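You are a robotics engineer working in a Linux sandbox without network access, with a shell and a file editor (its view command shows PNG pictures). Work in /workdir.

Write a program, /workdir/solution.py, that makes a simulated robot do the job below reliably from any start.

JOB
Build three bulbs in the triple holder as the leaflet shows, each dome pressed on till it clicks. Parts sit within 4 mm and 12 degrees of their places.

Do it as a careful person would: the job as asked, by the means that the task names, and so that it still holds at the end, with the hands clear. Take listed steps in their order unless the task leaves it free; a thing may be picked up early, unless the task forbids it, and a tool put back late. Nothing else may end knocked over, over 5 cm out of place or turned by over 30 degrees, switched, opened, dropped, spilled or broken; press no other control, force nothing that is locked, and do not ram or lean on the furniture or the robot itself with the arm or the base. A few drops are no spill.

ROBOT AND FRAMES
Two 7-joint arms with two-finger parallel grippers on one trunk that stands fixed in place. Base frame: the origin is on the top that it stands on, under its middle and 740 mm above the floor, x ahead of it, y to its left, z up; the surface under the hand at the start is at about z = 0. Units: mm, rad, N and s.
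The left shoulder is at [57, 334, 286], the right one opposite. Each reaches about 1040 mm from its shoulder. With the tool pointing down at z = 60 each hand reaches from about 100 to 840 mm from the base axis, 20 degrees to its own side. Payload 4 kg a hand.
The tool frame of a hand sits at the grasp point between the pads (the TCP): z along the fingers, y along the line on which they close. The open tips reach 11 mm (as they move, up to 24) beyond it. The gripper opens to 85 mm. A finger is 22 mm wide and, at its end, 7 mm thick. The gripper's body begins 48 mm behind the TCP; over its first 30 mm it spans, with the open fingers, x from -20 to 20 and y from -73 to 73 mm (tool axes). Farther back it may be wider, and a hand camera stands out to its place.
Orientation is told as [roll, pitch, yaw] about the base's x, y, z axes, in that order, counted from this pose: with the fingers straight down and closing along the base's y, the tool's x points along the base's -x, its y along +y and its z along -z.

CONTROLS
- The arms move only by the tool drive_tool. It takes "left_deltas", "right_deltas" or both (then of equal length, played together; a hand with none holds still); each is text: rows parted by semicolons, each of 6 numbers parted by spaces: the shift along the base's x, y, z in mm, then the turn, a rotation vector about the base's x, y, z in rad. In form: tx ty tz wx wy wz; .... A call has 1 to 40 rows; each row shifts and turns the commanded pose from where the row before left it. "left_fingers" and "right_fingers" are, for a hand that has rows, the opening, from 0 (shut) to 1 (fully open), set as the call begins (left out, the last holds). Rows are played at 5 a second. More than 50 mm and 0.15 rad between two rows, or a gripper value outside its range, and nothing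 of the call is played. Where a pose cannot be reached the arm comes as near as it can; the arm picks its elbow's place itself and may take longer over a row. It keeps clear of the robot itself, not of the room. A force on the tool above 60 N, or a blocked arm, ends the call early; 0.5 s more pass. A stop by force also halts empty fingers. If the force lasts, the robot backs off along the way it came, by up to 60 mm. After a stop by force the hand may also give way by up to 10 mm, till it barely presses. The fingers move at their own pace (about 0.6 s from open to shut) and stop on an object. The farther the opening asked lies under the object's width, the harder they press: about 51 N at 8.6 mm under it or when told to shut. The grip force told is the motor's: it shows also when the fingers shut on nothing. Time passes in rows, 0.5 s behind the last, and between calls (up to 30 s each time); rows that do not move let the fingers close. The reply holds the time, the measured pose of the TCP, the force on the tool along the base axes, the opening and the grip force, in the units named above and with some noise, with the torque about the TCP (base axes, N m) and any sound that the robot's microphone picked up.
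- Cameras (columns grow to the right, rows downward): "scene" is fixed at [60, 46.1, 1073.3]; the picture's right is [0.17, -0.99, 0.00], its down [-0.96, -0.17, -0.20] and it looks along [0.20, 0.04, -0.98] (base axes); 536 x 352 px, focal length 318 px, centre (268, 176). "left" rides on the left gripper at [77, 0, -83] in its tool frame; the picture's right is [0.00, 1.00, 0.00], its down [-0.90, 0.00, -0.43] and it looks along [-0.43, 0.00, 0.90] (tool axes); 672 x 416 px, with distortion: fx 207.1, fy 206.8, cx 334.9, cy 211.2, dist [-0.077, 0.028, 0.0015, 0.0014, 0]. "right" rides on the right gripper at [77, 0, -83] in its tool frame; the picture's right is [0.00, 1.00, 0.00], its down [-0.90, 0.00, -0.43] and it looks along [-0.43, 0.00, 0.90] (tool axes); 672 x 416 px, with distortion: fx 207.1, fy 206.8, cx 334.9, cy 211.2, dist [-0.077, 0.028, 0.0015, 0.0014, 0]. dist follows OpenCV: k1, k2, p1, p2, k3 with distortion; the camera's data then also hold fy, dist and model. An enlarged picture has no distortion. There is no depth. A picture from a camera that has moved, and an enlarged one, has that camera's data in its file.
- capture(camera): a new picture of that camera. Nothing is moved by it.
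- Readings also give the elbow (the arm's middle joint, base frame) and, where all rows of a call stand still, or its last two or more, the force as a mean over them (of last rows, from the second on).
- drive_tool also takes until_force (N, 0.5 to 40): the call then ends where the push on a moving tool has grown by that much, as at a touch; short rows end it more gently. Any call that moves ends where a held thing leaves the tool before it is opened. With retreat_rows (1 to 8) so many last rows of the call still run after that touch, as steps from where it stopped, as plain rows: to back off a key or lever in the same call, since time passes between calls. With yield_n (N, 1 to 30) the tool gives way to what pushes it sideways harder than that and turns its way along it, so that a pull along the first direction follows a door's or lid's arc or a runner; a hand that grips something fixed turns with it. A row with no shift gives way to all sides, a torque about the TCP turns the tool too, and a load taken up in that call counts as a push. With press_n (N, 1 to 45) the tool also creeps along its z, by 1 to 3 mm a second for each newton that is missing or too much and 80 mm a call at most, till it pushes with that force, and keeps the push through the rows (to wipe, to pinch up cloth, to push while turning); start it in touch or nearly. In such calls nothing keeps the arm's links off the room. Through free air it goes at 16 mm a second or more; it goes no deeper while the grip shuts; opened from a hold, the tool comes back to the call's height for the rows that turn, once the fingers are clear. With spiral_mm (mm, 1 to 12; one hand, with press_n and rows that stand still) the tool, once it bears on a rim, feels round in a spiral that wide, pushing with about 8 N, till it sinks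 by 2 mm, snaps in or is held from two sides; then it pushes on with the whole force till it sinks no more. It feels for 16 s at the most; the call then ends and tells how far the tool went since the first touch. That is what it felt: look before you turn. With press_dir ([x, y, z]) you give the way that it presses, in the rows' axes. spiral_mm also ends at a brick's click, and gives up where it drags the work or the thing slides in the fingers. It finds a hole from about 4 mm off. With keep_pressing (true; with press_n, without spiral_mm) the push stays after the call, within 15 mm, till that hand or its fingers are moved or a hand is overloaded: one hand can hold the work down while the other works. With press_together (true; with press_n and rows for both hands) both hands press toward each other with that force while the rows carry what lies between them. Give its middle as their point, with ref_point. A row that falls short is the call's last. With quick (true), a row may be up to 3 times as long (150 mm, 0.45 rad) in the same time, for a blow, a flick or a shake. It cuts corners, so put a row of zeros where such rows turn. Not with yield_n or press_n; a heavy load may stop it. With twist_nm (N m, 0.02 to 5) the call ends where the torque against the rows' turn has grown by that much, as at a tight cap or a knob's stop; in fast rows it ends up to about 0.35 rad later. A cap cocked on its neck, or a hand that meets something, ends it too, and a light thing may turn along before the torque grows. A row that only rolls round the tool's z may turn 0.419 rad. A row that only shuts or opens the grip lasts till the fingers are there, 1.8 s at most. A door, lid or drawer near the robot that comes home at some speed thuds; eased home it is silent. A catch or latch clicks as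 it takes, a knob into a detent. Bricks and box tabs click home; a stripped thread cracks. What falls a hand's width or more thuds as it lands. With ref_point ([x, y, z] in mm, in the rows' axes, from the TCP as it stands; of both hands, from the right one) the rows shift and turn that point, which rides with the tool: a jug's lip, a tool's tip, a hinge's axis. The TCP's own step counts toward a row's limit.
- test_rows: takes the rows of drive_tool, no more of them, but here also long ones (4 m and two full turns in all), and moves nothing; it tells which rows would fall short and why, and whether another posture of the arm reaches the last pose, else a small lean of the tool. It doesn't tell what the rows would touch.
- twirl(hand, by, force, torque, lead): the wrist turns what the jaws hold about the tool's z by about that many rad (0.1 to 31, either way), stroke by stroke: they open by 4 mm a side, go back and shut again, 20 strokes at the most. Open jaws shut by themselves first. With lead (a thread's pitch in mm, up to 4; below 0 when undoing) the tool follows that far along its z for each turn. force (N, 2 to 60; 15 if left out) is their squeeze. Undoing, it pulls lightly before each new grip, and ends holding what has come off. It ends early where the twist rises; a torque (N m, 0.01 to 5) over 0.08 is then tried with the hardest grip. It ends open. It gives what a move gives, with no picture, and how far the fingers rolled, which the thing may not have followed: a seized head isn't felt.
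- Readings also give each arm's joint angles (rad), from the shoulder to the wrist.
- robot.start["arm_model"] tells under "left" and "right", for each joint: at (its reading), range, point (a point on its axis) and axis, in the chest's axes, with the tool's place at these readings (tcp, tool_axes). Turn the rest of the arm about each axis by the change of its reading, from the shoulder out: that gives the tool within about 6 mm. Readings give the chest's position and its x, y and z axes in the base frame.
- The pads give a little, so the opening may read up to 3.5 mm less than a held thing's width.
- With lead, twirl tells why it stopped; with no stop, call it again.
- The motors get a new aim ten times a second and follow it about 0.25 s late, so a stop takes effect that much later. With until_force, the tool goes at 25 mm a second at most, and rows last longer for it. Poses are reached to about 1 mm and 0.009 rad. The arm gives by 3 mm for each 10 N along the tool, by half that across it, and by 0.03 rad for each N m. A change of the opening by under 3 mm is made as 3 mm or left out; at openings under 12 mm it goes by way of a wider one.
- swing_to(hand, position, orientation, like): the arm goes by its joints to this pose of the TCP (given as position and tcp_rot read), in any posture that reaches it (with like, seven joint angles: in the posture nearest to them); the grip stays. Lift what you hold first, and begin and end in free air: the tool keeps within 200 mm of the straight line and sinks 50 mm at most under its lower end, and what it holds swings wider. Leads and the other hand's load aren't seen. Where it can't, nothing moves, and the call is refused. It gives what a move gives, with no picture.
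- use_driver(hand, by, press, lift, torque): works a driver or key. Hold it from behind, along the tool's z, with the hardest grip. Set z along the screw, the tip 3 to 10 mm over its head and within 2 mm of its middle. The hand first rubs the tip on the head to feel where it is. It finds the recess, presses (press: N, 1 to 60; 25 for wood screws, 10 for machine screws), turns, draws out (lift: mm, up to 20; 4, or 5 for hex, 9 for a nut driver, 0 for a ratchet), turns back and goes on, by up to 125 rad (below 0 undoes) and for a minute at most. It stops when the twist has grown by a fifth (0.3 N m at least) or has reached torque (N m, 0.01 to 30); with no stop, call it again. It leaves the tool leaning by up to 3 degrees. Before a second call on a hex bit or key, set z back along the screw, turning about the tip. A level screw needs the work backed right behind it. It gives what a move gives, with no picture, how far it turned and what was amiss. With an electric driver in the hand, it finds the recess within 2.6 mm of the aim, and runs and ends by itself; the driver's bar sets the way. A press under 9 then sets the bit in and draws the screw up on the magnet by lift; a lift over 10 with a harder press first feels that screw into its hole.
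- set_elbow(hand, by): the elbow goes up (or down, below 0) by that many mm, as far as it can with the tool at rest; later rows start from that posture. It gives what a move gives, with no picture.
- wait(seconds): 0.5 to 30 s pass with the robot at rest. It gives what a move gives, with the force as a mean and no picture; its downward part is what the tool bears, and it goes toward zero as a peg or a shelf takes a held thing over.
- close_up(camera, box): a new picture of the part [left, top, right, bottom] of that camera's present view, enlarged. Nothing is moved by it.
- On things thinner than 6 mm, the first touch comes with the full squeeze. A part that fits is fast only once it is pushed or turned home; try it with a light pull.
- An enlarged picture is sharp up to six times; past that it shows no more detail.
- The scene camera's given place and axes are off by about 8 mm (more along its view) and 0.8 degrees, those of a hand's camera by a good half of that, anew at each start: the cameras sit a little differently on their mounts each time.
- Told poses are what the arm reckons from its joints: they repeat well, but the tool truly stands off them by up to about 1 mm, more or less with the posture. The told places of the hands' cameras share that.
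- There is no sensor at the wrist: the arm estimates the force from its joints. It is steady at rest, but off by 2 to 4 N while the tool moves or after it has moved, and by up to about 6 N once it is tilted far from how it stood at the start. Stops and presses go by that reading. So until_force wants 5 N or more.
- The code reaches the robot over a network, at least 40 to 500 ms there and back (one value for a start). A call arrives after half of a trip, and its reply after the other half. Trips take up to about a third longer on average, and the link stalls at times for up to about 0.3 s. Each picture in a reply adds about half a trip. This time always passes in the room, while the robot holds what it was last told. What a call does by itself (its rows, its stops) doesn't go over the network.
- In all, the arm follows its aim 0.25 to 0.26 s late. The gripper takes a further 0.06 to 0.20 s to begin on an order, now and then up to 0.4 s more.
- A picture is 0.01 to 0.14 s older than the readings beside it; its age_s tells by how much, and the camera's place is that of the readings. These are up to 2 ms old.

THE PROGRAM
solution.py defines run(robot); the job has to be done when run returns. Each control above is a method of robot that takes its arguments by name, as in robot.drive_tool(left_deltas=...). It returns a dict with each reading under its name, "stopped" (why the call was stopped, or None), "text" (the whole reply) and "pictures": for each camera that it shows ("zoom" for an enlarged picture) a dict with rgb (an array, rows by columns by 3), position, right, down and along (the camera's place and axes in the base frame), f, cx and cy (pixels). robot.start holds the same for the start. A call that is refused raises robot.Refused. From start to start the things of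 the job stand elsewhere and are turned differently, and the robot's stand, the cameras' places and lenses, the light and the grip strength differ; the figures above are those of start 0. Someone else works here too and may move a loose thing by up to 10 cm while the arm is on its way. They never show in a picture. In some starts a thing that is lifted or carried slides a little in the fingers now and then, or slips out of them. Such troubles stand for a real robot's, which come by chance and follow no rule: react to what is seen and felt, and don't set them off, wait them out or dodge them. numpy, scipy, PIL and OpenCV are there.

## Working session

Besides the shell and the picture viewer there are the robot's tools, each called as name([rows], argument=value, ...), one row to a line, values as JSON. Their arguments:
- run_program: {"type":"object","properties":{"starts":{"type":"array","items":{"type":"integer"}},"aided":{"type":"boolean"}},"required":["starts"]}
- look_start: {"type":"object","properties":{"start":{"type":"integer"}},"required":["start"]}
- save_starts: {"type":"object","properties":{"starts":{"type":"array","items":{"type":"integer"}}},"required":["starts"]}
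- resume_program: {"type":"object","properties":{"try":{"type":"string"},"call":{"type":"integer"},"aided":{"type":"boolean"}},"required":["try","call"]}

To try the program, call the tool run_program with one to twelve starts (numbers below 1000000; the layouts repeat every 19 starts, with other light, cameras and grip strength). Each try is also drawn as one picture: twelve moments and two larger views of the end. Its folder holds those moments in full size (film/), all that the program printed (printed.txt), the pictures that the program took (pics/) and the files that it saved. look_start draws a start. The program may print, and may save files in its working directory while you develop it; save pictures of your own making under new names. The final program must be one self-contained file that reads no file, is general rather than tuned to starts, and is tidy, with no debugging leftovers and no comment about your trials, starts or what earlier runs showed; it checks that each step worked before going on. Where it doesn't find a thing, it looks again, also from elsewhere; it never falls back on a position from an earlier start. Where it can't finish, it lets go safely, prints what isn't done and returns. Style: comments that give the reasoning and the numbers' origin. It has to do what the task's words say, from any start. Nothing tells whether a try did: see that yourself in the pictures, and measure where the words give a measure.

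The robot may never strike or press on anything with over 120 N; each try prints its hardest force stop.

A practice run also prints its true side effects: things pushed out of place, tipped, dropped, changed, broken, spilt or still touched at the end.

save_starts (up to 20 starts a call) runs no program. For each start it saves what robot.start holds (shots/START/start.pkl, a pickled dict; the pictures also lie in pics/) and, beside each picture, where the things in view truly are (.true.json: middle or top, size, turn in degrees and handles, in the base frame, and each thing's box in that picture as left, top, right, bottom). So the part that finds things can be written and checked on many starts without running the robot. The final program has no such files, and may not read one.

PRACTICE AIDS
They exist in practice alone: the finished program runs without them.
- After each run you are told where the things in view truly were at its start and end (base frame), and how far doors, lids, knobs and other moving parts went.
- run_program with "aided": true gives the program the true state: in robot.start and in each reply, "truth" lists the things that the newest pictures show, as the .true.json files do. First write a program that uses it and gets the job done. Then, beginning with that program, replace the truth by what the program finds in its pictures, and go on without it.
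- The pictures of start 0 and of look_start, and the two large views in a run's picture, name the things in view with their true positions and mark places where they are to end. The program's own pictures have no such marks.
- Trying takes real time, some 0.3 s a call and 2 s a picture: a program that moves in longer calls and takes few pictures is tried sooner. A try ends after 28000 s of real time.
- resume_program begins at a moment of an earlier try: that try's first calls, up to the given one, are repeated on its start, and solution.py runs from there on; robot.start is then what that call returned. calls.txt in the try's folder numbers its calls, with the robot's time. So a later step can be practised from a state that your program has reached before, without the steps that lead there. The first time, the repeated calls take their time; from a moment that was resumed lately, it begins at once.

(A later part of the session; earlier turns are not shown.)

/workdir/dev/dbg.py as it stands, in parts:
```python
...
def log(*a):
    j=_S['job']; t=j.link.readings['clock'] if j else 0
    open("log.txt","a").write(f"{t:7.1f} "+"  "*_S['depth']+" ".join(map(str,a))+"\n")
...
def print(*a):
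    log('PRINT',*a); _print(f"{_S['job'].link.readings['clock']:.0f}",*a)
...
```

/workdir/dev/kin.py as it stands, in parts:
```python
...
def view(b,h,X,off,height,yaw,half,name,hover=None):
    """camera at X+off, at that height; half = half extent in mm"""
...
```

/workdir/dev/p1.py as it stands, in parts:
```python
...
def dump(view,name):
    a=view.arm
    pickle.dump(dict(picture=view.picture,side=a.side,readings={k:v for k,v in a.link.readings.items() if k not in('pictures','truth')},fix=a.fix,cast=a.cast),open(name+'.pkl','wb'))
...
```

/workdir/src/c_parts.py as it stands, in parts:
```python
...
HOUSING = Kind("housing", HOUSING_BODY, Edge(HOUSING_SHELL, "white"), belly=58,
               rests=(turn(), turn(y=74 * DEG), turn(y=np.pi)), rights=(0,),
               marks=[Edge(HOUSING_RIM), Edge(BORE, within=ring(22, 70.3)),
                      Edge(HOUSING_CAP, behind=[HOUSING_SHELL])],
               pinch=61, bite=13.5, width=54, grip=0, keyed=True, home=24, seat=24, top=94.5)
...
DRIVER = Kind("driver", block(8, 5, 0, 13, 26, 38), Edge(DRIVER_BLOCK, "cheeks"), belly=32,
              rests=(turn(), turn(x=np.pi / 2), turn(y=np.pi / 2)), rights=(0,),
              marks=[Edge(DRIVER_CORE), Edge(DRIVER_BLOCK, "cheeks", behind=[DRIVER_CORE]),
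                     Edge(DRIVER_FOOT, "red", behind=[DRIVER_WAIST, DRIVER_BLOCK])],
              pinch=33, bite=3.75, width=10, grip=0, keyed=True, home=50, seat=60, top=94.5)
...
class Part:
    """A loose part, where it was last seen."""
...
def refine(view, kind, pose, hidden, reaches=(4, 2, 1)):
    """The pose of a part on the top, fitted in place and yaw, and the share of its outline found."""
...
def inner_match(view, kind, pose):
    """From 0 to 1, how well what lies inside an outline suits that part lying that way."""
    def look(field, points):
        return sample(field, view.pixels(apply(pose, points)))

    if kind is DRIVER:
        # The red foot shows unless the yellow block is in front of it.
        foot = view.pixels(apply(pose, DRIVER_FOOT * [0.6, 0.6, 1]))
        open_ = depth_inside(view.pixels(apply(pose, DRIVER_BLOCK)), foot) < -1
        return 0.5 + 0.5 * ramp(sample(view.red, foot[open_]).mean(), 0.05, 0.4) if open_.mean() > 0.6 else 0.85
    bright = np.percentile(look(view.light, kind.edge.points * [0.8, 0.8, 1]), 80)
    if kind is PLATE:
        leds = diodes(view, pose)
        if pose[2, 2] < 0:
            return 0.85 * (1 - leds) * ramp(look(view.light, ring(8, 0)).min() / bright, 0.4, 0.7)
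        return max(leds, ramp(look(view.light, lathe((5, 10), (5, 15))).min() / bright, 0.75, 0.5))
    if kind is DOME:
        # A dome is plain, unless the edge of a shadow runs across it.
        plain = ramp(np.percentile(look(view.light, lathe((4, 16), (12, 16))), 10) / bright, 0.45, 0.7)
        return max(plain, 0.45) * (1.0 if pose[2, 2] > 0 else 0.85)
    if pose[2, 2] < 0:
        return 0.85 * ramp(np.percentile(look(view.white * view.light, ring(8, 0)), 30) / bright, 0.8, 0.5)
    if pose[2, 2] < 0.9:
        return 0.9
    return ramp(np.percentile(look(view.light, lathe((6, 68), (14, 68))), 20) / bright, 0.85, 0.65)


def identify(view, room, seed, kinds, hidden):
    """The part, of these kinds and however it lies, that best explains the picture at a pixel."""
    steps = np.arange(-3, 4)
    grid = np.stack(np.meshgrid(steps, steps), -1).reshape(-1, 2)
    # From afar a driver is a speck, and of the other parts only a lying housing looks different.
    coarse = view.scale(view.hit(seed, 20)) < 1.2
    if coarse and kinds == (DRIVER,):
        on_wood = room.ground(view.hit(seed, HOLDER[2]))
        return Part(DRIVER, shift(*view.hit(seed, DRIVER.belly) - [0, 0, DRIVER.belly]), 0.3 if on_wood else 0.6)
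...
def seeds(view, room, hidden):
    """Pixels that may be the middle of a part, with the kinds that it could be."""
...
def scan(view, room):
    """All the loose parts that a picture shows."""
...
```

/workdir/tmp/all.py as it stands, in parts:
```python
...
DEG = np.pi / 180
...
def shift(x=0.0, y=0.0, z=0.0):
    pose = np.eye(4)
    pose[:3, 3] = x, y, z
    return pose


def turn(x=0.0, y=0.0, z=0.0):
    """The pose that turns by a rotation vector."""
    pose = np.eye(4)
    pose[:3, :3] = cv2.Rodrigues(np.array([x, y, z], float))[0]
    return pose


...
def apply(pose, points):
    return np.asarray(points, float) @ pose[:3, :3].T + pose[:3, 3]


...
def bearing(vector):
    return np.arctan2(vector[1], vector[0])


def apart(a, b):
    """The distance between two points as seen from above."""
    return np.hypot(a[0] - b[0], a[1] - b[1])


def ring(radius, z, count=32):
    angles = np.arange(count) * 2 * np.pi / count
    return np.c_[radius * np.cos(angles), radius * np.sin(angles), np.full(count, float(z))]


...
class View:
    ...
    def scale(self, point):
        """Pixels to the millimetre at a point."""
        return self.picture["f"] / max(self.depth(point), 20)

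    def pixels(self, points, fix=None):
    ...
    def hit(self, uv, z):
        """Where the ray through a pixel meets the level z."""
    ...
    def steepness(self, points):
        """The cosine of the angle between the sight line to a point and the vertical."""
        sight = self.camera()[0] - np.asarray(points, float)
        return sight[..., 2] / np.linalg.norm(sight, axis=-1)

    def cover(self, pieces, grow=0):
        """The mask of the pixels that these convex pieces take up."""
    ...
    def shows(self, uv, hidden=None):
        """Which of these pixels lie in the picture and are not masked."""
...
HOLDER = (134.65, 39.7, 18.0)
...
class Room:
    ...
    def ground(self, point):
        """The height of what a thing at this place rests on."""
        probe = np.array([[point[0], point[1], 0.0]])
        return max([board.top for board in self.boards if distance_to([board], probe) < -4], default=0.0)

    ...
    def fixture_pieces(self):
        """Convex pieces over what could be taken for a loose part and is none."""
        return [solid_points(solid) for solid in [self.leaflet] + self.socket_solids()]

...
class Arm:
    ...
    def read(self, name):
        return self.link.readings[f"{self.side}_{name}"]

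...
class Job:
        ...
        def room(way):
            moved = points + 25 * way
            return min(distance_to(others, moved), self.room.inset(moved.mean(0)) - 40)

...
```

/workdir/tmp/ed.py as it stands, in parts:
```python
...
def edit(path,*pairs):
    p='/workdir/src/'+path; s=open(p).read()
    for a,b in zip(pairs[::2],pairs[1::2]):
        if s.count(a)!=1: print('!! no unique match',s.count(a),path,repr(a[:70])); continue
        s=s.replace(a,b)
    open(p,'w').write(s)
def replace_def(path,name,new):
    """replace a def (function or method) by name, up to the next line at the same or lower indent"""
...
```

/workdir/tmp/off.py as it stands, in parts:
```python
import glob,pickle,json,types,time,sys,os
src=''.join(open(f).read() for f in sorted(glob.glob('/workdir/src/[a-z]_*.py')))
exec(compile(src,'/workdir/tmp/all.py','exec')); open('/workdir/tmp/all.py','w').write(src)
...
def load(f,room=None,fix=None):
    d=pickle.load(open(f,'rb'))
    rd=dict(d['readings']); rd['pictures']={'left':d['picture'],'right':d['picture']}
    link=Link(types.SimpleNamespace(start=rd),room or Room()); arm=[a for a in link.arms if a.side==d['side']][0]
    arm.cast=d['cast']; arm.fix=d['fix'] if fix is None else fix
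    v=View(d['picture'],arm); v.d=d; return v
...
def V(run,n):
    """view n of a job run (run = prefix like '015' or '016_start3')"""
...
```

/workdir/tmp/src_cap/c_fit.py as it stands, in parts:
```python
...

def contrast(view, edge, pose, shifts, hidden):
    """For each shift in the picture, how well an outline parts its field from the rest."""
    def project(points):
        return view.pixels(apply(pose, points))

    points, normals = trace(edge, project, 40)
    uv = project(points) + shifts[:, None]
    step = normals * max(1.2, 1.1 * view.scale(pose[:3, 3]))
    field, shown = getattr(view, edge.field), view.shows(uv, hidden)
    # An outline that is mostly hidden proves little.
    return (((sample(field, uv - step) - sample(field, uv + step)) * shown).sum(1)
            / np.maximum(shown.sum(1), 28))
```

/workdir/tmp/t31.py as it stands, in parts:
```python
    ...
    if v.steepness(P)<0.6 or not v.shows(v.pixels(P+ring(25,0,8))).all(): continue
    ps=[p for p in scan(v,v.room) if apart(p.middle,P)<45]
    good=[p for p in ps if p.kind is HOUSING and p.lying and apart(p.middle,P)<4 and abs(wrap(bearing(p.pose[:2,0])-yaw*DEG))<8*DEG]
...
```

View /workdir/tmp/m.png

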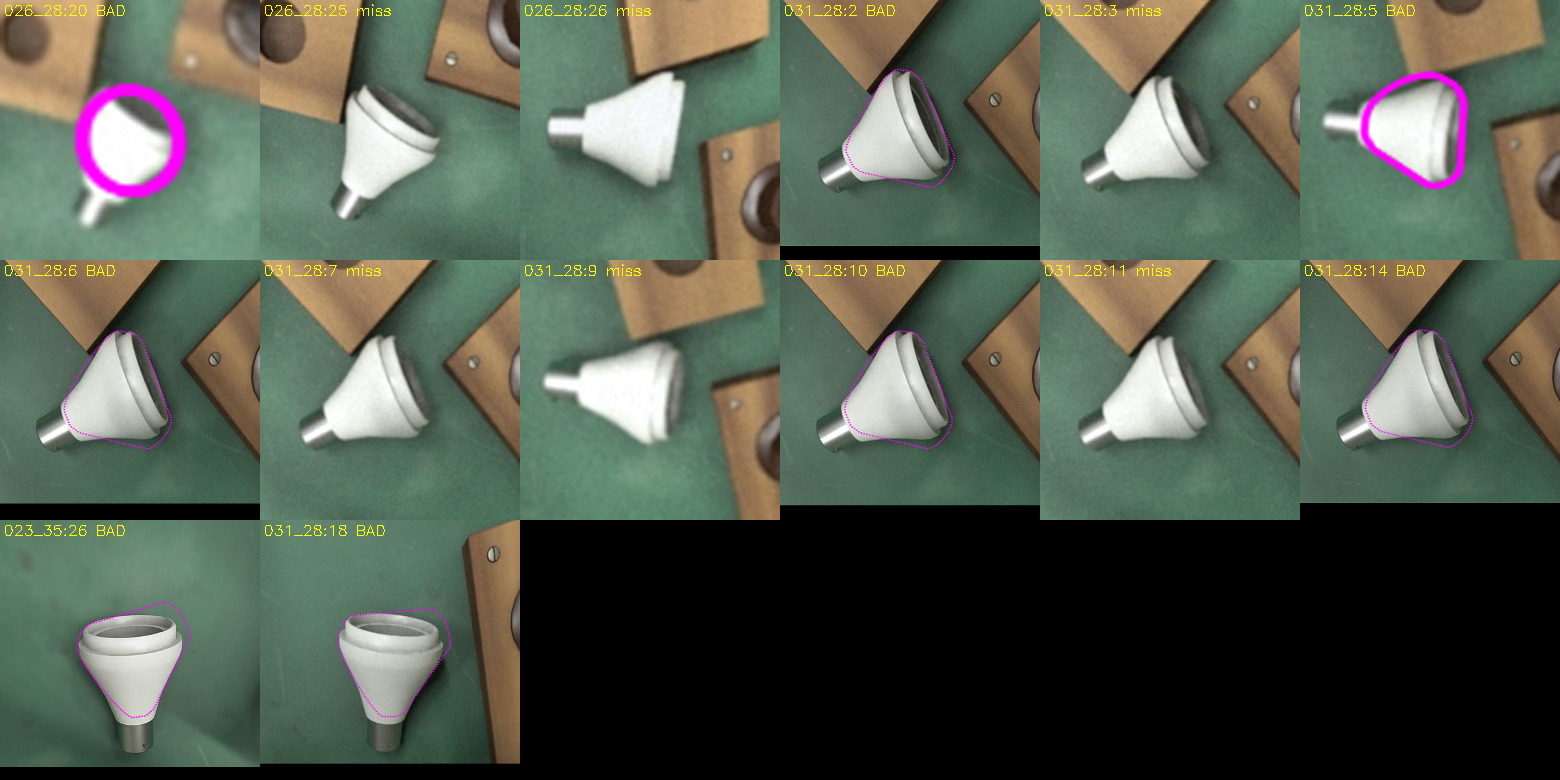

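```bash
cd /workdir && cp -r src tmp/src_031 && python - <<'EOF'
exec(open('tmp/ed.py').read())
edit('c_fit.py','''def contrast(view, edge, pose, shifts, hidden):
    """For each shift in the picture, how well an outline parts its field from the rest."""''','''def contrast(view, edge, pose, shifts, hidden, slack=1.1):
    """For each shift in the picture, how well an outline parts its field from the rest, `slack`
    to either side of it."""''','max(1.2, 1.1 * view.scale','max(1.2, slack * view.scale')
replace_def('c_parts.py','identify','''
def guesses(view, room, seed, kind, rest, hidden):
    """Rough poses, with their scores, for a part that rests this way at a pixel; the best first."""
    steps = np.arange(-3, 4)
    grid = np.stack(np.meshgrid(steps, steps), -1).reshape(-1, 2)
    round_about = kind is not DRIVER and abs(rest[2, 2]) > 0.99
    # Seen from its side a housing is nearly a triangle, and a seed marks the middle of that.
    triangle = kind is HOUSING and not round_about
    middle = apply(rest, [0, 0, 47 if triangle else kind.belly])
    height = middle[2] - apply(rest, kind.body)[:, 2].min()
    height += room.ground(view.hit(seed, height + HOLDER[2]))

    def posed(uv, yaw):
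        return shift(*view.hit(uv, height)) @ turn(z=yaw) @ shift(*-middle) @ rest

    shifts = grid * view.scale(view.hit(seed, height)) * (0.8 if kind is DRIVER else 2.0)
    found = []
    for yaw in [0.0] if round_about else np.arange(0, 360, 10 if triangle else 20) * DEG:
        scores = contrast(view, kind.edge, posed(seed, yaw), shifts, hidden, 3 if triangle else 1.1)
        pose = posed(seed + shifts[scores.argmax()], yaw)
        found.append((scores.max() * (inner_match(view, kind, pose) if kind is DRIVER else 1), pose))
    # Any of a triangle's corners could be the cap, so the best of each third of a turn is kept.
    groups = np.array_split(np.roll(np.arange(len(found)), 6 - np.argmax([score for score, _ in found])),
                            3 if triangle else 1)
    return [max((found[index] for index in group), key=lambda guess: guess[0]) for group in groups]


def identify(view, room, seed, kinds, hidden):
    """The part, of these kinds and however it lies, that best explains the picture at a pixel."""
    # From afar a driver is a speck, and of the other parts only a lying housing looks different.
    coarse = view.scale(view.hit(seed, 20)) < 1.2
    if coarse and kinds == (DRIVER,):
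        on_wood = room.ground(view.hit(seed, HOLDER[2]))
        return Part(DRIVER, shift(*view.hit(seed, DRIVER.belly) - [0, 0, DRIVER.belly]), 0.3 if on_wood else 0.6)
    best = None
    for kind in kinds:
        for rest in kind.rests[:2 if kind is HOUSING else 1] if coarse else kind.rests:
            for score, pose in guesses(view, room, seed, kind, rest, hidden):
                if score < (0.12 if best is None else 0.4 * best.score):
                    continue
                pose, share = refine(view, kind, pose, hidden, (3, 1.5))
                s0=score
                score = contrast(view, kind.edge, pose, np.zeros((1, 2)), hidden)[0] * inner_match(view, kind, pose)
                DBG.append((kind.name,round(rest[2,2],2),round(bearing(pose[:2,0])/DEG),round(s0,2),round(share,2),round(score,2)))
                if best is None or score > best.score:
                    best = Part(kind, pose, score)
    return best
DBG=[]
''')
EOF
sed -i 's/^    ps=\[p for p in scan/    DBG.clear(); ps=[p for p in scan/' tmp/t31.py
python tmp/t31.py
cat > tmp/t32.py <<'EOF'
exec(open('/workdir/tmp/t31.py').read().split('ims=[]')[0])
for run,n,xy,yaw in T:
    v=V(run,n); P=np.r_[xy,26]
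    if v.steepness(P)<0.6 or not v.shows(v.pixels(P+ring(25,0,8))).all(): continue
    hidden=v.robot|v.cover(v.room.fixture_pieces(),grow=2)
    S=[(s,k) for s,k in seeds(v,v.room,hidden) if apart(v.hit(s,24),P)<20 and len(k)>1]
    for s,k in S[:1]:
        DBG.clear(); identify(v,v.room,s,k,hidden)
        print(run,n,'sc%.1f'%v.scale(P),yaw,' | '.join(' '.join(map(str,[d[0][:3],*map(float,d[1:])])) for d in DBG))
EOF
python tmp/t32.py | cut -c1-260
```

```text
BAD 026_start28 20 sc0.4 st0.99 [('housing', [172.0, -66.7, 26.6], 142, np.float64(0.28), np.float64(0.33))]
BAD 026_start28 31 sc1.0 st0.68 [('housing', [183.6, -70.8, 26.6], 37, np.float64(0.28), np.float64(0.39))]
ok 40 bad 2 miss 0 cpu 13.887799586
026_start28 20 sc0.4 24 hou 1.0 0.0 0.35 0.42 0.0 | hou 0.28 -83.0 0.42 0.56 0.26 | hou 0.28 27.0 0.39 0.72 0.33 | hou 0.28 142.0 0.4 0.6 0.33 | dio 1.0 0.0 0.15 0.44 0.0 | dom 1.0 0.0 0.32 0.59 0.31
026_start28 23 sc0.6 24 hou 1.0 0.0 0.28 0.42 0.0 | hou 0.28 24.0 0.66 0.77 0.51 | hou 0.28 164.0 0.55 0.55 0.35 | hou 0.28 -71.0 0.56 0.38 0.33 | dom 1.0 0.0 0.42 0.41 0.39
026_start28 24 sc3.1 24 hou 0.28 26.0 0.73 0.82 0.6 | hou 0.28 142.0 0.62 0.36 0.27 | hou 0.28 -90.0 0.68 0.34 0.35
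026_start28 25 sc1.2 24 hou 0.28 27.0 0.62 0.9 0.38 | hou 0.28 142.0 0.57 0.54 0.22 | hou 0.28 -90.0 0.6 0.52 0.27 | dom 1.0 0.0 0.16 0.2 0.14
026_start28 26 sc0.9 24 hou 1.0 0.0 0.16 0.19 0.0 | hou 0.28 27.0 0.63 0.92 0.34 | hou 0.28 143.0 0.56 0.6 0.29 | hou 0.28 -99.0 0.61 0.43 0.31 | dio 1.0 0.0 0.14 0.28 0.0 | dom 1.0 0.0 0.19 0.28 0.18
026_start28 27 sc3.1 24 hou 0.28 26.0 0.71 0.84 0.58 | hou 0.28 141.0 0.54 0.33 0.25 | hou 0.28 -91.0 0.67 0.43 0.37 | hou -1.0 -180.0 0.25 0.16 0.0 | dom -1.0 -180.0 0.24 0.17 0.19
026_start28 28 sc1.3 24 hou 0.28 27.0 0.66 0.9 0.41 | hou 0.28 143.0 0.58 0.54 0.23 | hou 0.28 -90.0 0.65 0.51 0.27 | hou -1.0 -180.0 0.24 0.23 0.0 | dio -1.0 -180.0 0.18 0.25 0.13 | dom 1.0 0.0 0.18 0.25 0.15 | dom -1.0 180.0 0.2 0.2 0.1
026_start28 29 sc1.0 24 hou 1.0 0.0 0.15 0.17 0.0 | hou 0.28 27.0 0.65 0.9 0.43 | hou 0.28 143.0 0.51 0.55 0.19 | hou 0.28 -91.0 0.56 0.42 0.28 | dom 1.0 0.0 0.18 0.25 0.16
026_start28 31 sc1.0 24 hou 1.0 0.0 0.12 0.21 0.11 | hou 0.28 -19.0 0.73 0.58 0.34 | hou 0.28 37.0 0.61 0.69 0.39 | hou 0.28 -159.0 0.57 0.46 0.26 | dom 1.0 0.0 0.29 0.42 0.13
031_start28 2 sc3.0 24 hou 1.0 0.0 0.13 0.19 0.02 | hou 0.28 26.0 0.71 0.62 0.58 | hou 0.28 142.0 0.56 0.33 0.26 | hou 0.28 -90.0 0.65 0.33 0.3 | hou -1.0 180.0 0.24 0.19 0.0
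031_start28 3 sc1.3 24 hou 1.0 0.0 0.13 0.22 0.0 | hou 0.28 27.0 0.69 0.96 0.44 | hou 0.28 141.0 0.61 0.5 0.19 | hou 0.28 -92.0 0.63 0.27 0.26 | hou -1.0 -180.0 0.24 0.22 0.0 | dom 1.0 0.0 0.17 0.25 0.18 | dom -1.0 180.0 0.2 0.23 0.15
031_start28 5 sc0.7 24 hou 1.0 0.0 0.24 0.38 0.0 | hou 0.28 -93.0 0.61 0.6 0.34 | hou 0.28 28.0 0.6 0.91 0.36 | hou 0.28 143.0 0.58 0.61 0.36 | dom 1.0 0.0 0.28 0.42 0.25
031_start28 6 sc3.0 24 hou 0.28 26.0 0.73 0.81 0.61 | hou 0.28 142.0 0.6 0.3 0.33 | hou 0.28 -99.0 0.69 0.34 0.27 | hou -1.0 180.0 0.26 0.14 0.0
031_start28 7 sc1.3 24 hou 0.28 27.0 0.69 0.89 0.43 | hou 0.28 142.0 0.59 0.56 0.24 | hou 0.28 -89.0 0.67 0.55 0.3 | hou -1.0 -180.0 0.25 0.23 0.0 | dio -0.73 115.0 0.17 0.27 0.11 | dio -1.0 180.0 0.18 0.25 0.12 | dom 1.0 0.0 0.18 0.23 0.16 | dom -1.0 180.0 0.
031_start28 9 sc0.7 24 hou 1.0 0.0 0.24 0.34 0.0 | hou 0.28 28.0 0.6 0.83 0.38 | hou 0.28 144.0 0.58 0.56 0.36 | hou 0.28 -92.0 0.6 0.55 0.34 | dom 1.0 0.0 0.28 0.42 0.28
031_start28 10 sc3.0 24 hou 0.28 26.0 0.75 0.84 0.64 | hou 0.28 142.0 0.61 0.36 0.33 | hou 0.28 -100.0 0.68 0.27 0.21
031_start28 11 sc1.3 24 hou 0.28 27.0 0.67 0.92 0.41 | hou 0.28 141.0 0.6 0.53 0.26 | hou 0.28 -88.0 0.66 0.61 0.28 | hou -1.0 -180.0 0.25 0.22 0.0 | dio -1.0 -180.0 0.17 0.23 0.11 | dom 1.0 0.0 0.17 0.22 0.16 | dom -1.0 -180.0 0.19 0.22 0.18
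031_start28 13 sc0.7 24 hou 1.0 0.0 0.24 0.3 0.0 | hou 0.28 28.0 0.62 0.86 0.38 | hou 0.28 143.0 0.58 0.58 0.35 | hou 0.28 -91.0 0.6 0.61 0.34 | dom 1.0 0.0 0.26 0.39 0.26
031_start28 14 sc3.1 24 hou 0.28 27.0 0.74 0.84 0.63 | hou 0.28 143.0 0.6 0.35 0.33 | hou 0.28 -98.0 0.69 0.23 0.21 | hou -1.0 180.0 0.25 0.19 0.0
031_start28 15 sc1.2 24 hou 0.28 27.0 0.7 0.9 0.42 | hou 0.28 140.0 0.59 0.52 0.25 | hou 0.28 -90.0 0.67 0.59 0.27 | hou -1.0 -180.0 0.24 0.2 0.0 | dio -0.73 120.0 0.17 0.23 0.1 | dio -1.0 180.0 0.18 0.22 0.12 | dom -1.0 180.0 0.2 0.22 0.09
020_start53 30 sc2.9 -78 hou 1.0 0.0 0.13 0.12 0.14 | hou 0.28 40.0 0.8 0.27 0.4 | hou 0.28 161.0 0.76 0.32 0.36 | hou 0.28 -78.0 0.78 0.87 0.69 | hou -1.0 180.0 0.31 0.2 0.0
020_start53 31 sc1.2 -78 hou 1.0 0.0 0.13 0.16 0.11 | hou 0.28 -78.0 0.83 0.86 0.57 | hou 0.28 42.0 0.76 0.42 0.35 | hou 0.28 161.0 0.75 0.36 0.32
020_start53 33 sc0.8 -78 hou 1.0 0.0 0.3 0.3 0.02 | hou 0.28 -79.0 0.75 0.89 0.54 | hou 0.28 32.0 0.62 0.39 0.31 | hou 0.28 166.0 0.58 0.37 0.29 | dom 1.0 0.0 0.35 0.47 0.14
020_start53 34 sc2.8 -78 hou 1.0 0.0 0.14 0.12 0.14 | hou 0.28 -78.0 0.82 0.89 0.7 | hou 0.28 40.0 0.8 0.29 0.38 | hou 0.28 162.0 0.75 0.34 0.39 | hou -1.0 180.0 0.33 0.22 0.0
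020_start53 35 sc1.2 -78 hou 1.0 0.0 0.13 0.16 0.11 | hou 0.28 -78.0 0.84 0.82 0.56 | hou 0.28 41.0 0.76 0.43 0.33 | hou 0.28 162.0 0.74 0.36 0.3
020_start53 37 sc0.8 -78 hou 1.0 0.0 0.29 0.34 0.01 | hou 0.28 -78.0 0.73 0.94 0.53 | hou 0.28 30.0 0.62 0.37 0.28 | hou 0.28 167.0 0.59 0.42 0.3 | dio 1.0 0.0 0.22 0.47 0.18 | dom 1.0 0.0 0.34 0.47 0.13
020_start53 38 sc2.9 -78 hou 1.0 0.0 0.14 0.12 0.14 | hou 0.28 -78.0 0.81 0.85 0.7 | hou 0.28 39.0 0.81 0.3 0.39 | hou 0.28 162.0 0.75 0.35 0.39 | hou -1.0 180.0 0.32 0.22 0.0
020_start53 39 sc1.2 -78 hou 0.28 -78.0 0.84 0.85 0.57 | hou 0.28 41.0 0.76 0.44 0.33 | hou 0.28 162.0 0.73 0.38 0.3
020_start53 41 sc0.8 -78 hou 1.0 0.0 0.3 0.33 0.02 | hou 0.28 -78.0 0.74 0.91 0.54 | hou 0.28 35.0 0.63 0.4 0.32 | hou 0.28 162.0 0.6 0.38 0.29 | dio 1.0 0.0 0.25 0.47 0.17 | dom 1.0 0.0 0.34 0.38 0.15
020_start53 42 sc2.9 -78 hou 1.0 0.0 0.14 0.14 0.13 | hou 0.28 -78.0 0.81 0.87 0.69 | hou 0.28 40.0 0.8 0.32 0.39 | hou 0.28 162.0 0.75 0.32 0.38 | hou -1.0 180.0 0.32 0.19 0.0
020_start53 43 sc1.2 -78 hou 1.0 0.0 0.12 0.14 0.11 | hou 0.28 -78.0 0.83 0.85 0.57 | hou 0.28 40.0 0.76 0.4 0.33 | hou 0.28 163.0 0.75 0.4 0.31
022_start53 30 sc2.9 -4 hou 1.0 0.0 0.17 0.08 0.0 | hou 0.28 -4.0 0.78 0.87 0.65 | hou 0.28 112.0 0.64 0.26 0.34 | hou 0.28 -121.0 0.6 0.3 0.31 | hou -1.0 -180.0 0.31 0.23 0.11
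022_start53 31 sc1.2 -4 hou 1.0 0.0 0.16 0.17 0.0 | hou 0.28 -3.0 0.77 0.95 0.54 | hou 0.28 111.0 0.66 0.4 0.26 | hou 0.28 -121.0 0.59 0.5 0.28
023_start35 26 sc2.8 -144 hou 0.28 -28.0 0.76 0.28 0.38 | hou 0.28 93.0 0.72 0.37 0.36 | hou 0.28 -147.0 0.69 0.85 0.65 | hou -1.0 -180.0 0.29 0.19 0.0
023_start35 27 sc1.2 -144 hou 0.28 -147.0 0.82 0.85 0.59 | hou 0.28 -29.0 0.74 0.39 0.31 | hou 0.28 89.0 0.72 0.28 0.27
023_start29 30 sc3.2 -22 hou 1.0 0.0 0.12 0.14 0.05 | hou 0.28 -21.0 0.77 0.89 0.69 | hou 0.28 99.0 0.61 0.38 0.34 | hou 0.28 -140.0 0.75 0.41 0.36 | hou -1.0 180.0 0.29 0.12 0.0
023_start29 31 sc1.3 -22 hou 1.0 0.0 0.16 0.14 0.04 | hou 0.28 -21.0 0.79 0.95 0.56 | hou 0.28 92.0 0.58 0.4 0.19 | hou 0.28 -139.0 0.73 0.5 0.34 | hou -1.0 180.0 0.31 0.25 0.0
026_start29 33 sc3.0 -164 hou 0.28 -164.0 0.74 0.78 0.63 | hou 0.28 -47.0 0.54 0.24 0.3 | hou 0.28 80.0 0.62 0.21 0.3 | hou -1.0 -180.0 0.26 0.17 0.0
026_start29 34 sc1.2 -164 hou 1.0 0.0 0.12 0.2 0.0 | hou 0.28 -164.0 0.72 0.88 0.48 | hou 0.28 -47.0 0.56 0.41 0.22 | hou 0.28 79.0 0.61 0.37 0.25 | hou -1.0 180.0 0.23 0.27 0.0 | dom -1.0 -180.0 0.21 0.25 0.16
031_start28 17 sc0.5 120 hou 1.0 0.0 0.39 0.53 0.0 | hou 0.28 114.0 0.52 0.9 0.4 | hou 0.28 -140.0 0.47 0.68 0.3 | hou 0.28 7.0 0.46 0.52 0.33 | dio 1.0 0.0 0.2 0.27 0.08 | dom 1.0 0.0 0.4 0.59 0.19
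031_start28 18 sc3.1 120 hou 0.28 -123.0 0.71 0.46 0.39 | hou 0.28 -1.0 0.7 0.37 0.37 | hou 0.28 115.0 0.68 0.69 0.64 | hou -1.0 180.0 0.27 0.2 0.0
031_start28 19 sc1.3 120 hou 1.0 0.0 0.13 0.12 0.08 | hou 0.28 118.0 0.73 0.62 0.41 | hou 0.28 -130.0 0.71 0.56 0.28 | hou 0.28 -1.0 0.72 0.51 0.29 | hou -1.0 180.0 0.29 0.23 0.0 | dio -1.0 180.0 0.17 0.28 0.13 | dom 1.0 0.0 0.21 0.27 0.17 | dom -1.0 180.0 0.2
```

```bash
cd /workdir && python - <<'EOF'
exec(open('tmp/ed.py').read())
replace_def('c_parts.py','guesses','''
def matches(view, room, seed, kind, rest, hidden, least):
    """Parts of a kind, resting in one way, that a pixel may be the middle of. A first guess that
    scores under `least` is not followed up."""
    round_about = kind is not DRIVER and abs(rest[2, 2]) > 0.99
    # A lying housing is roughly a triangle: the seed marks the middle of that, any of the corners
    # could be the cap, and only the finer outlines of its sides tell which.
    triangle = kind is HOUSING and not round_about
    middle, slack = apply(rest, [0, 0, 47 if triangle else kind.belly]), 3 if triangle else 1.1
    height = middle[2] - apply(rest, kind.body)[:, 2].min()
    height += room.ground(view.hit(seed, height + HOLDER[2]))
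    steps = np.arange(-3, 4) * view.scale(view.hit(seed, height)) * (0.8 if kind is DRIVER else 2.0)
    shifts = np.stack(np.meshgrid(steps, steps), -1).reshape(-1, 2)

    def guess(yaw):
        turned = turn(z=yaw) @ shift(*-middle) @ rest
        scores = contrast(view, kind.edge, shift(*view.hit(seed, height)) @ turned, shifts, hidden, slack)
        pose = shift(*view.hit(seed + shifts[scores.argmax()], height)) @ turned
        return scores.max() * (inner_match(view, kind, pose) if kind is DRIVER else 1), pose

    yaws = np.arange(0, 360, 360 if round_about else 15) * DEG
    for sector in np.split(yaws, 4 if triangle else 1):
        score, pose = max(map(guess, sector), key=lambda result: result[0])
        if score >= least:
            pose, share = refine(view, kind, pose, hidden, (3, 1.5))
            score = contrast(view, kind.edge, pose, np.zeros((1, 2)), hidden, slack)[0]
            yield Part(kind, pose, score * (share if triangle else inner_match(view, kind, pose)))
''')
replace_def('c_parts.py','identify','''
def identify(view, room, seed, kinds, hidden):
    """The part, of these kinds and however it lies, that best explains the picture at a pixel."""
    # From afar a driver is a speck, and of the other parts only a lying housing looks different.
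    coarse = view.scale(view.hit(seed, 20)) < 1.2
    if coarse and kinds == (DRIVER,):
        on_wood = room.ground(view.hit(seed, HOLDER[2]))
        return Part(DRIVER, shift(*view.hit(seed, DRIVER.belly) - [0, 0, DRIVER.belly]), 0.3 if on_wood else 0.6)
    found = []
    for kind in kinds:
        for rest in kind.rests[:2 if kind is HOUSING else 1] if coarse else kind.rests:
            least = max([0.12] + [0.4 * part.score for part in found])
            found += matches(view, room, seed, kind, rest, hidden, least)
    return max(found, key=lambda part: part.score, default=None)
''')
edit('c_parts.py','DBG=[]\n','','''    if pose[2, 2] < 0.9:
        return 0.9
''','')
EOF
sed -i 's/DBG.clear(); //' tmp/t31.py
ALL=1 python tmp/t31.py | cut -c1-200 | sed 's/np.float64//g'; ls tmp/*.py | tr '\n' ' '; head -30 tmp/t15.py
```

```text
BAD 026_start28 20 sc0.4 st0.99 [('dome', [175.5, -74.1, 11.0], 0, (1.0), (0.31))]
ok  026_start28 23 sc0.6 st0.75 [('housing', [181.7, -70.7, 26.6], 26, (0.28), (0.51))]
ok  026_start28 24 sc3.1 st1.00 [('housing', [181.7, -71.9, 26.6], 26, (0.28), (0.59))]
ok  026_start28 25 sc1.2 st1.00 [('housing', [181.8, -71.8, 26.6], 27, (0.28), (0.58))]
ok  026_start28 26 sc0.9 st0.96 [('housing', [182.5, -71.6, 26.6], 27, (0.28), (0.61))]
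ok  026_start28 27 sc3.1 st1.00 [('housing', [181.8, -71.8, 26.6], 26, (0.28), (0.6))]
ok  026_start28 28 sc1.3 st1.00 [('housing', [181.7, -71.6, 26.6], 27, (0.28), (0.61))]
ok  026_start28 29 sc1.0 st0.96 [('housing', [181.9, -71.7, 26.6], 27, (0.28), (0.62))]
ok  026_start28 31 sc1.0 st0.68 [('housing', [182.1, -71.2, 26.6], 17, (0.28), (0.49))]
ok  031_start28 2 sc3.0 st1.00 [('housing', [181.7, -71.9, 26.6], 26, (0.28), (0.58))]
ok  031_start28 3 sc1.3 st1.00 [('housing', [181.4, -71.6, 26.6], 27, (0.28), (0.68))]
ok  031_start28 5 sc0.7 st0.95 [('housing', [181.4, -71.4, 26.6], 28, (0.28), (0.56))]
ok  031_start28 6 sc3.0 st1.00 [('housing', [181.4, -72.0, 26.6], 26, (0.28), (0.6))]
ok  031_start28 7 sc1.3 st1.00 [('housing', [181.4, -71.7, 26.6], 27, (0.28), (0.63))]
ok  031_start28 9 sc0.7 st0.95 [('housing', [181.4, -71.5, 26.6], 28, (0.28), (0.52))]
ok  031_start28 10 sc3.0 st1.00 [('housing', [181.6, -71.8, 26.6], 26, (0.28), (0.62))]
ok  031_start28 11 sc1.3 st1.00 [('housing', [181.6, -71.9, 26.6], 27, (0.28), (0.64))]
ok  031_start28 13 sc0.7 st0.95 [('housing', [181.6, -71.4, 26.6], 28, (0.28), (0.54))]
ok  031_start28 14 sc3.1 st1.00 [('housing', [181.8, -71.6, 26.6], 27, (0.28), (0.63))]
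ok  031_start28 15 sc1.2 st1.00 [('housing', [181.7, -71.5, 26.6], 27, (0.28), (0.64))]
ok  020_start53 30 sc2.9 st1.00 [('housing', [122.2, 41.8, 26.6], -78, (0.28), (0.73))]
ok  020_start53 31 sc1.2 st1.00 [('housing', [122.1, 41.8, 26.6], -78, (0.28), (0.72))]
ok  020_start53 33 sc0.8 st0.99 [('housing', [121.8, 42.1, 26.6], -75, (0.28), (0.59))]
ok  020_start53 34 sc2.8 st1.00 [('housing', [122.2, 42.0, 26.6], -78, (0.28), (0.75))]
ok  020_start53 35 sc1.2 st1.00 [('housing', [122.1, 41.9, 26.6], -78, (0.28), (0.69))]
ok  020_start53 37 sc0.8 st0.99 [('housing', [121.5, 42.0, 26.6], -78, (0.28), (0.67))]
ok  020_start53 38 sc2.9 st1.00 [('housing', [122.4, 41.8, 26.6], -78, (0.28), (0.73))]
ok  020_start53 39 sc1.2 st1.00 [('housing', [122.3, 41.8, 26.6], -78, (0.28), (0.71))]
ok  020_start53 41 sc0.8 st0.99 [('housing', [121.9, 41.7, 26.6], -78, (0.28), (0.71))]
ok  020_start53 42 sc2.9 st1.00 [('housing', [122.1, 41.9, 26.6], -78, (0.28), (0.75))]
ok  020_start53 43 sc1.2 st1.00 [('housing', [122.1, 41.9, 26.6], -78, (0.28), (0.73))]
ok  022_start53 30 sc2.9 st1.00 [('housing', [60.6, -112.5, 26.6], -4, (0.28), (0.68))]
ok  022_start53 31 sc1.2 st1.00 [('housing', [60.6, -112.3, 26.6], -3, (0.28), (0.74))]
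ok  023_start35 26 sc2.8 st1.00 [('housing', [64.5, -123.2, 26.6], -147, (0.28), (0.7))]
ok  023_start35 27 sc1.2 st1.00 [('housing', [64.4, -123.2, 26.6], -147, (0.28), (0.73))]
ok  023_start29 30 sc3.2 st1.00 [('housing', [19.5, 220.8, 26.6], -20, (0.28), (0.46))]
ok  023_start29 31 sc1.3 st1.00 [('housing', [19.5, 220.5, 26.6], -16, (0.28), (0.36))]
ok  026_start29 33 sc3.0 st1.00 [('housing', [399.0, 172.5, 26.6], -164, (0.28), (0.58))]
ok  026_start29 34 sc1.2 st1.00 [('housing', [398.9, 172.6, 26.6], -164, (0.28), (0.63))]
ok  031_start28 17 sc0.5 st0.99 [('housing', [203.9, -118.6, 26.6], 116, (0.28), (0.43))]
ok  031_start28 18 sc3.1 st1.00 [('housing', [203.8, -118.7, 26.6], 115, (0.28), (0.53))]
ok  031_start28 19 sc1.3 st1.00 [('housing', [203.9, -118.6, 26.6], 118, (0.28), (0.47))]
ok 41 bad 1 miss 0 cpu 16.895525036000002
tmp/a.py tmp/all.py tmp/cal.py tmp/col.py tmp/dry.py tmp/ed.py tmp/k.py tmp/meas.py tmp/meas2.py tmp/meas3.py tmp/mkres.py tmp/mont.py tmp/off.py tmp/rectv.py tmp/shape.py tmp/sheet.py tmp/show.py tmp/sum.py tmp/sw.py tmp/t1.py tmp/t10.py tmp/t11.py tmp/t12.py tmp/t13.py tmp/t14.py tmp/t15.py tmp/t16.py tmp/t17.py tmp/t2.py tmp/t20.py tmp/t21.py tmp/t22.py tmp/t23.py tmp/t24.py tmp/t25.py tmp/t26.py tmp/t27.py tmp/t28.py tmp/t29.py tmp/t2h.py tmp/t3.py tmp/t30.py tmp/t31.py tmp/t32.py tmp/t4.py tmp/t5.py tmp/t6.py tmp/t7.py tmp/t8.py tmp/t9.py # is_home details: t15.py kind [run>=]
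exec(open('/workdir/tmp/off.py').read())
import re
def home_views(kind):
    for R in sorted(glob.glob('/workdir/runs/0[2-9]*')):
        if not os.path.exists(R+'/log.txt'): continue
        L=open(R+'/log.txt').read().split('\n')
        for i,l in enumerate(L):
            m=re.search(r'is_home V(\d+) '+kind+r'\D*? P\[(.*?)\]h(\S+?)z',l)
            if m: yield os.path.basename(R),int(m[1]),shift(*np.array(m[2].split(),float))@turn(z=float(m[3])*DEG),'True' in L[i+1]
if __name__=='__main__':
  kind=KN[{'diode':'diode plate'}.get(sys.argv[1],sys.argv[1])]; ims=[]
  for run,n,axis,ok in home_views(sys.argv[1]):
    v=V(run,n); home=axis@shift(z=kind.home); edges = kind.marks if kind is PLATE else [kind.edge]
    x,s=fit([v],edges,lambda x:(home@shift(*x[:3])@turn(z=x[3]),None),[0,0,0,0],[1,1,2,.05],(2,1,.6))
    if not ok or s<0.72 or abs(x[2])>1.5:
        print(run,n,ok,x,round(s,2))
        if run!='023_start28':
            big=cv2.resize(v.picture['rgb'][...,::-1],None,fx=4,fy=4,interpolation=cv2.INTER_CUBIC); marks(v,edges,home@shift(*x[:3])@turn(z=x[3]),big,4)
            c=(v.pixels(apply(home,[0,0,kind.belly]))*4).astype(int); im=big[c[1]-180:c[1]+180,c[0]-180:c[0]+180].copy(); cv2.putText(im,f'{run[-2:]} {n} {ok}',(3,20),0,.7,(0,255,255),2); ims.append(im)
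  tile(ims[:10],5)
```

```bash
cd /workdir && sed -i 's/refine(view, kind, pose, hidden, (3, 1.5))/refine(view, kind, pose, hidden, (3, 2, 1.5))/' src/c_parts.py && ALL=1 python tmp/t31.py | grep -E "023_start29|BAD|miss|031_start28 1[789]" | sed 's/np.float64//g'
cat > tmp/t33.py <<'EOF'
# regression of scan: t33.py srcdir out.pkl
import sys
S=sys.argv[1]
exec(open('/workdir/tmp/off.py').read().replace('/workdir/src/',f'/workdir/{S}/'))
import re
out={}; t=time.process_time()
for R in sorted(glob.glob('/workdir/runs/02[36]_start*')):
    run=os.path.basename(R); L=open(R+'/log.txt').read()
    ns=[int(x) for m in re.finditer(r'note_parts \(([^)]*)\)',L) for x in re.findall(r'V(\d+)',m[1])]
    for n in sorted(set(ns))[:44]:
        v=V(run,n)
        if v.room.holder is None or not v.arm.fix.any():
            w=[V(run,k) for k in (17,18,19,20)]; 
            if w[-1].room.holder is None: continue
            f=[x.arm.fix for x in map(lambda k:V(run,k),range(17,60)) if x.arm.side==v.arm.side][:1] if 0 else None
            room=w[-1].room
            for k in range(17,60):
                d=pickle.load(open(f'{R}/v{k:03d}.pkl','rb'))
                if d['side']==v.arm.side: v.arm.fix=d['fix']; break
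        else: room=v.room
        out[run,n]=[(p.kind.name,p.middle,p.pose[2,2],p.score,v.scale(p.middle)) for p in scan(v,room)]
pickle.dump(out,open(sys.argv[2],'wb')); print(len(out),time.process_time()-t)
EOF
(python tmp/t33.py tmp/src_031 tmp/old.pkl & sleep 3; python tmp/t33.py src tmp/new.pkl; wait)
cat > tmp/t34.py <<'EOF'
import pickle,numpy as np
a,b=(pickle.load(open(f'/workdir/tmp/{n}.pkl','rb')) for n in('old','new'))
same=0
for k in a:
    for tag,x,y in(('old',a[k],b[k]),('new',b[k],a[k])):
        for p in x:
            if any(q[0]==p[0] and np.linalg.norm(q[1]-p[1])<3 and abs(q[2]-p[2])<.1 for q in y): same+=1
            else: print(k,tag,p[0],p[1].round(1),'zz%.2f s%.2f sc%.1f'%p[2:])
print(same//2)
EOF
python tmp/t34.py
```

```text
BAD 026_start28 20 sc0.4 st0.99 [('dome', [175.6, -74.2, 11.0], 0, (1.0), (0.31))]
ok  023_start29 30 sc3.2 st1.00 [('housing', [19.5, 220.7, 26.6], -21, (0.28), (0.7))]
ok  023_start29 31 sc1.3 st1.00 [('housing', [19.8, 220.4, 26.6], -17, (0.28), (0.38))]
ok  031_start28 17 sc0.5 st0.99 [('housing', [203.9, -118.6, 26.6], 115, (0.28), (0.42))]
ok  031_start28 18 sc3.1 st1.00 [('housing', [203.9, -118.7, 26.6], 115, (0.28), (0.69))]
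ok  031_start28 19 sc1.3 st1.00 [('housing', [203.8, -118.7, 26.6], 116, (0.28), (0.59))]
ok 41 bad 1 miss 0 cpu 21.948972284
656 159.51116252600002
656 345.355185982
('023_start20', 28) new dome [ 432.7 -106.1   11. ] zz1.00 s0.33 sc0.9
('023_start20', 54) old housing [ 425.1 -113.9   12.3] zz-1.00 s0.32 sc1.2
('023_start20', 54) new housing [ 426.9 -111.1   12.3] zz-1.00 s0.49 sc1.3
('023_start26', 3) old housing [ 166.2 -222.7   26.6] zz0.28 s0.30 sc0.4
('023_start28', 44) old dome [ 274.8 -140.8   11. ] zz1.00 s0.45 sc0.5
('023_start28', 45) old housing [ 278.7 -162.2   26.6] zz0.28 s0.31 sc0.7
('023_start28', 45) new housing [ 272.9 -158.    26.6] zz0.28 s0.66 sc0.7
('023_start28', 65) new housing [ 274.1 -157.4   26.6] zz0.28 s0.69 sc0.9
('023_start29', 7) old diode plate [ 384.2 -452.3    2. ] zz1.00 s0.32 sc0.5
('023_start30', 0) new housing [255.5 520.7  26.6] zz0.28 s0.35 sc0.9
('023_start31', 4) old housing [294.5 220.3  26.6] zz0.28 s0.33 sc0.6
('023_start32', 2) old housing [ 198.6 -391.9   26.6] zz0.28 s0.38 sc0.4
('023_start32', 4) old housing [ 185.1 -374.2   26.6] zz0.28 s0.35 sc0.4
('023_start32', 4) new diode plate [ 177.5 -381.7    2. ] zz1.00 s0.32 sc0.4
('023_start32', 20) old housing [333.7 129.2  26.6] zz0.28 s0.30 sc0.7
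('023_start32', 32) old housing [549.1 114.5  26.6] zz0.28 s0.33 sc1.4
('023_start32', 72) new diode plate [ 244.5 -777.8   14.4] zz-0.73 s0.31 sc1.2
('023_start33', 1) old housing [380.2 145.7  26.6] zz0.28 s0.30 sc0.7
('023_start33', 2) old housing [430.4 -36.2  26.6] zz0.28 s0.42 sc0.5
('023_start33', 2) old dome [103.4 -26.3  11. ] zz1.00 s0.37 sc0.4
('023_start33', 2) new dome [430.8 -15.2  11. ] zz1.00 s0.41 sc0.4
('023_start33', 2) new housing [118.  -47.3  26.6] zz0.28 s0.37 sc0.4
('023_start35', 1) new housing [306.8 177.3  26.6] zz0.28 s0.39 sc0.7
('023_start35', 4) old housing [288.3 262.7  26.6] zz0.28 s0.33 sc0.7
('023_start35', 4) new dome [282.1 286.1  11. ] zz1.00 s0.31 sc0.6
('023_start35', 26) old housing [  74.4 -122.6   26.6] zz0.28 s0.38 sc2.8
('023_start35', 26) new housing [  64.5 -123.2   26.6] zz0.28 s0.70 sc2.8
('023_start35', 33) old diode plate [271.9 280.2  14.4] zz-0.73 s0.30 sc2.5
('023_start37', 2) old housing [ 97.4 -83.4  26.6] zz0.28 s0.62 sc0.4
('023_start37', 2) new dome [ 79.  -62.5  11. ] zz1.00 s0.53 sc0.3
('026_start28', 21) old housing [ 321.3 -271.4   26.6] zz0.28 s0.33 sc0.5
('026_start28', 21) new dome [ 309.6 -266.6   11. ] zz1.00 s0.32 sc0.5
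('026_start28', 25) new housing [181.8 -71.8  26.6] zz0.28 s0.58 sc1.3
('026_start28', 26) new housing [182.5 -71.6  26.6] zz0.28 s0.61 sc0.9
('026_start28', 41) new housing [181.8 -71.9  26.6] zz0.28 s0.60 sc1.3
('026_start28', 42) new housing [182.2 -71.3  26.6] zz0.28 s0.60 sc0.9
('026_start28', 45) new housing [181.9 -71.8  26.6] zz0.28 s0.66 sc1.0
('026_start28', 47) new housing [181.4 -71.8  26.6] zz0.28 s0.65 sc1.3
('026_start28', 48) new housing [181.7 -71.7  26.6] zz0.28 s0.66 sc1.0
('026_start28', 50) new housing [181.7 -71.4  26.6] zz0.28 s0.67 sc1.3
('026_start28', 51) new housing [181.9 -71.8  26.6] zz0.28 s0.66 sc1.0
('026_start28', 53) new housing [181.6 -71.7  26.6] zz0.28 s0.67 sc1.3
('026_start28', 56) new housing [181.3 -71.7  26.6] zz0.28 s0.65 sc1.3
('026_start28', 57) new housing [181.8 -71.7  26.6] zz0.28 s0.63 sc1.0
('026_start29', 7) old diode plate [ 379.3 -445.5    2. ] zz1.00 s0.48 sc0.5
('026_start29', 25) old dome [405.7 173.5  11. ] zz1.00 s0.42 sc0.4
('026_start29', 25) new housing [400.4 173.4  26.6] zz0.28 s0.44 sc0.5
('026_start38', 18) old diode plate [579.6 211.2  14.4] zz-0.73 s0.38 sc1.3
('026_start38', 18) new diode plate [581.2 214.9  14.4] zz-0.73 s0.32 sc1.3
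('026_start39', 1) old housing [381.5  67.7  26.6] zz0.28 s0.30 sc0.6
('026_start40', 38) old dome [397.3 -60.2  11. ] zz1.00 s0.53 sc1.3
('026_start41', 1) old housing [279.  238.7  26.6] zz0.28 s0.31 sc0.7
('026_start41', 2) old housing [  45.4 -100.7   26.6] zz0.28 s0.38 sc0.4
('026_start41', 8) old housing [ 82.4 111.9  26.6] zz0.28 s0.36 sc0.4
('026_start41', 23) old housing [53.8 92.8 26.6] zz0.28 s0.33 sc1.0
('026_start43', 1) old housing [493.7 292.9  26.6] zz0.28 s0.38 sc0.6
('026_start43', 7) old housing [ 451.8 -183.5   26.6] zz0.28 s0.46 sc0.6
('026_start43', 7) new dome [ 453.6 -197.5   11. ] zz1.00 s0.45 sc0.6
1984
```

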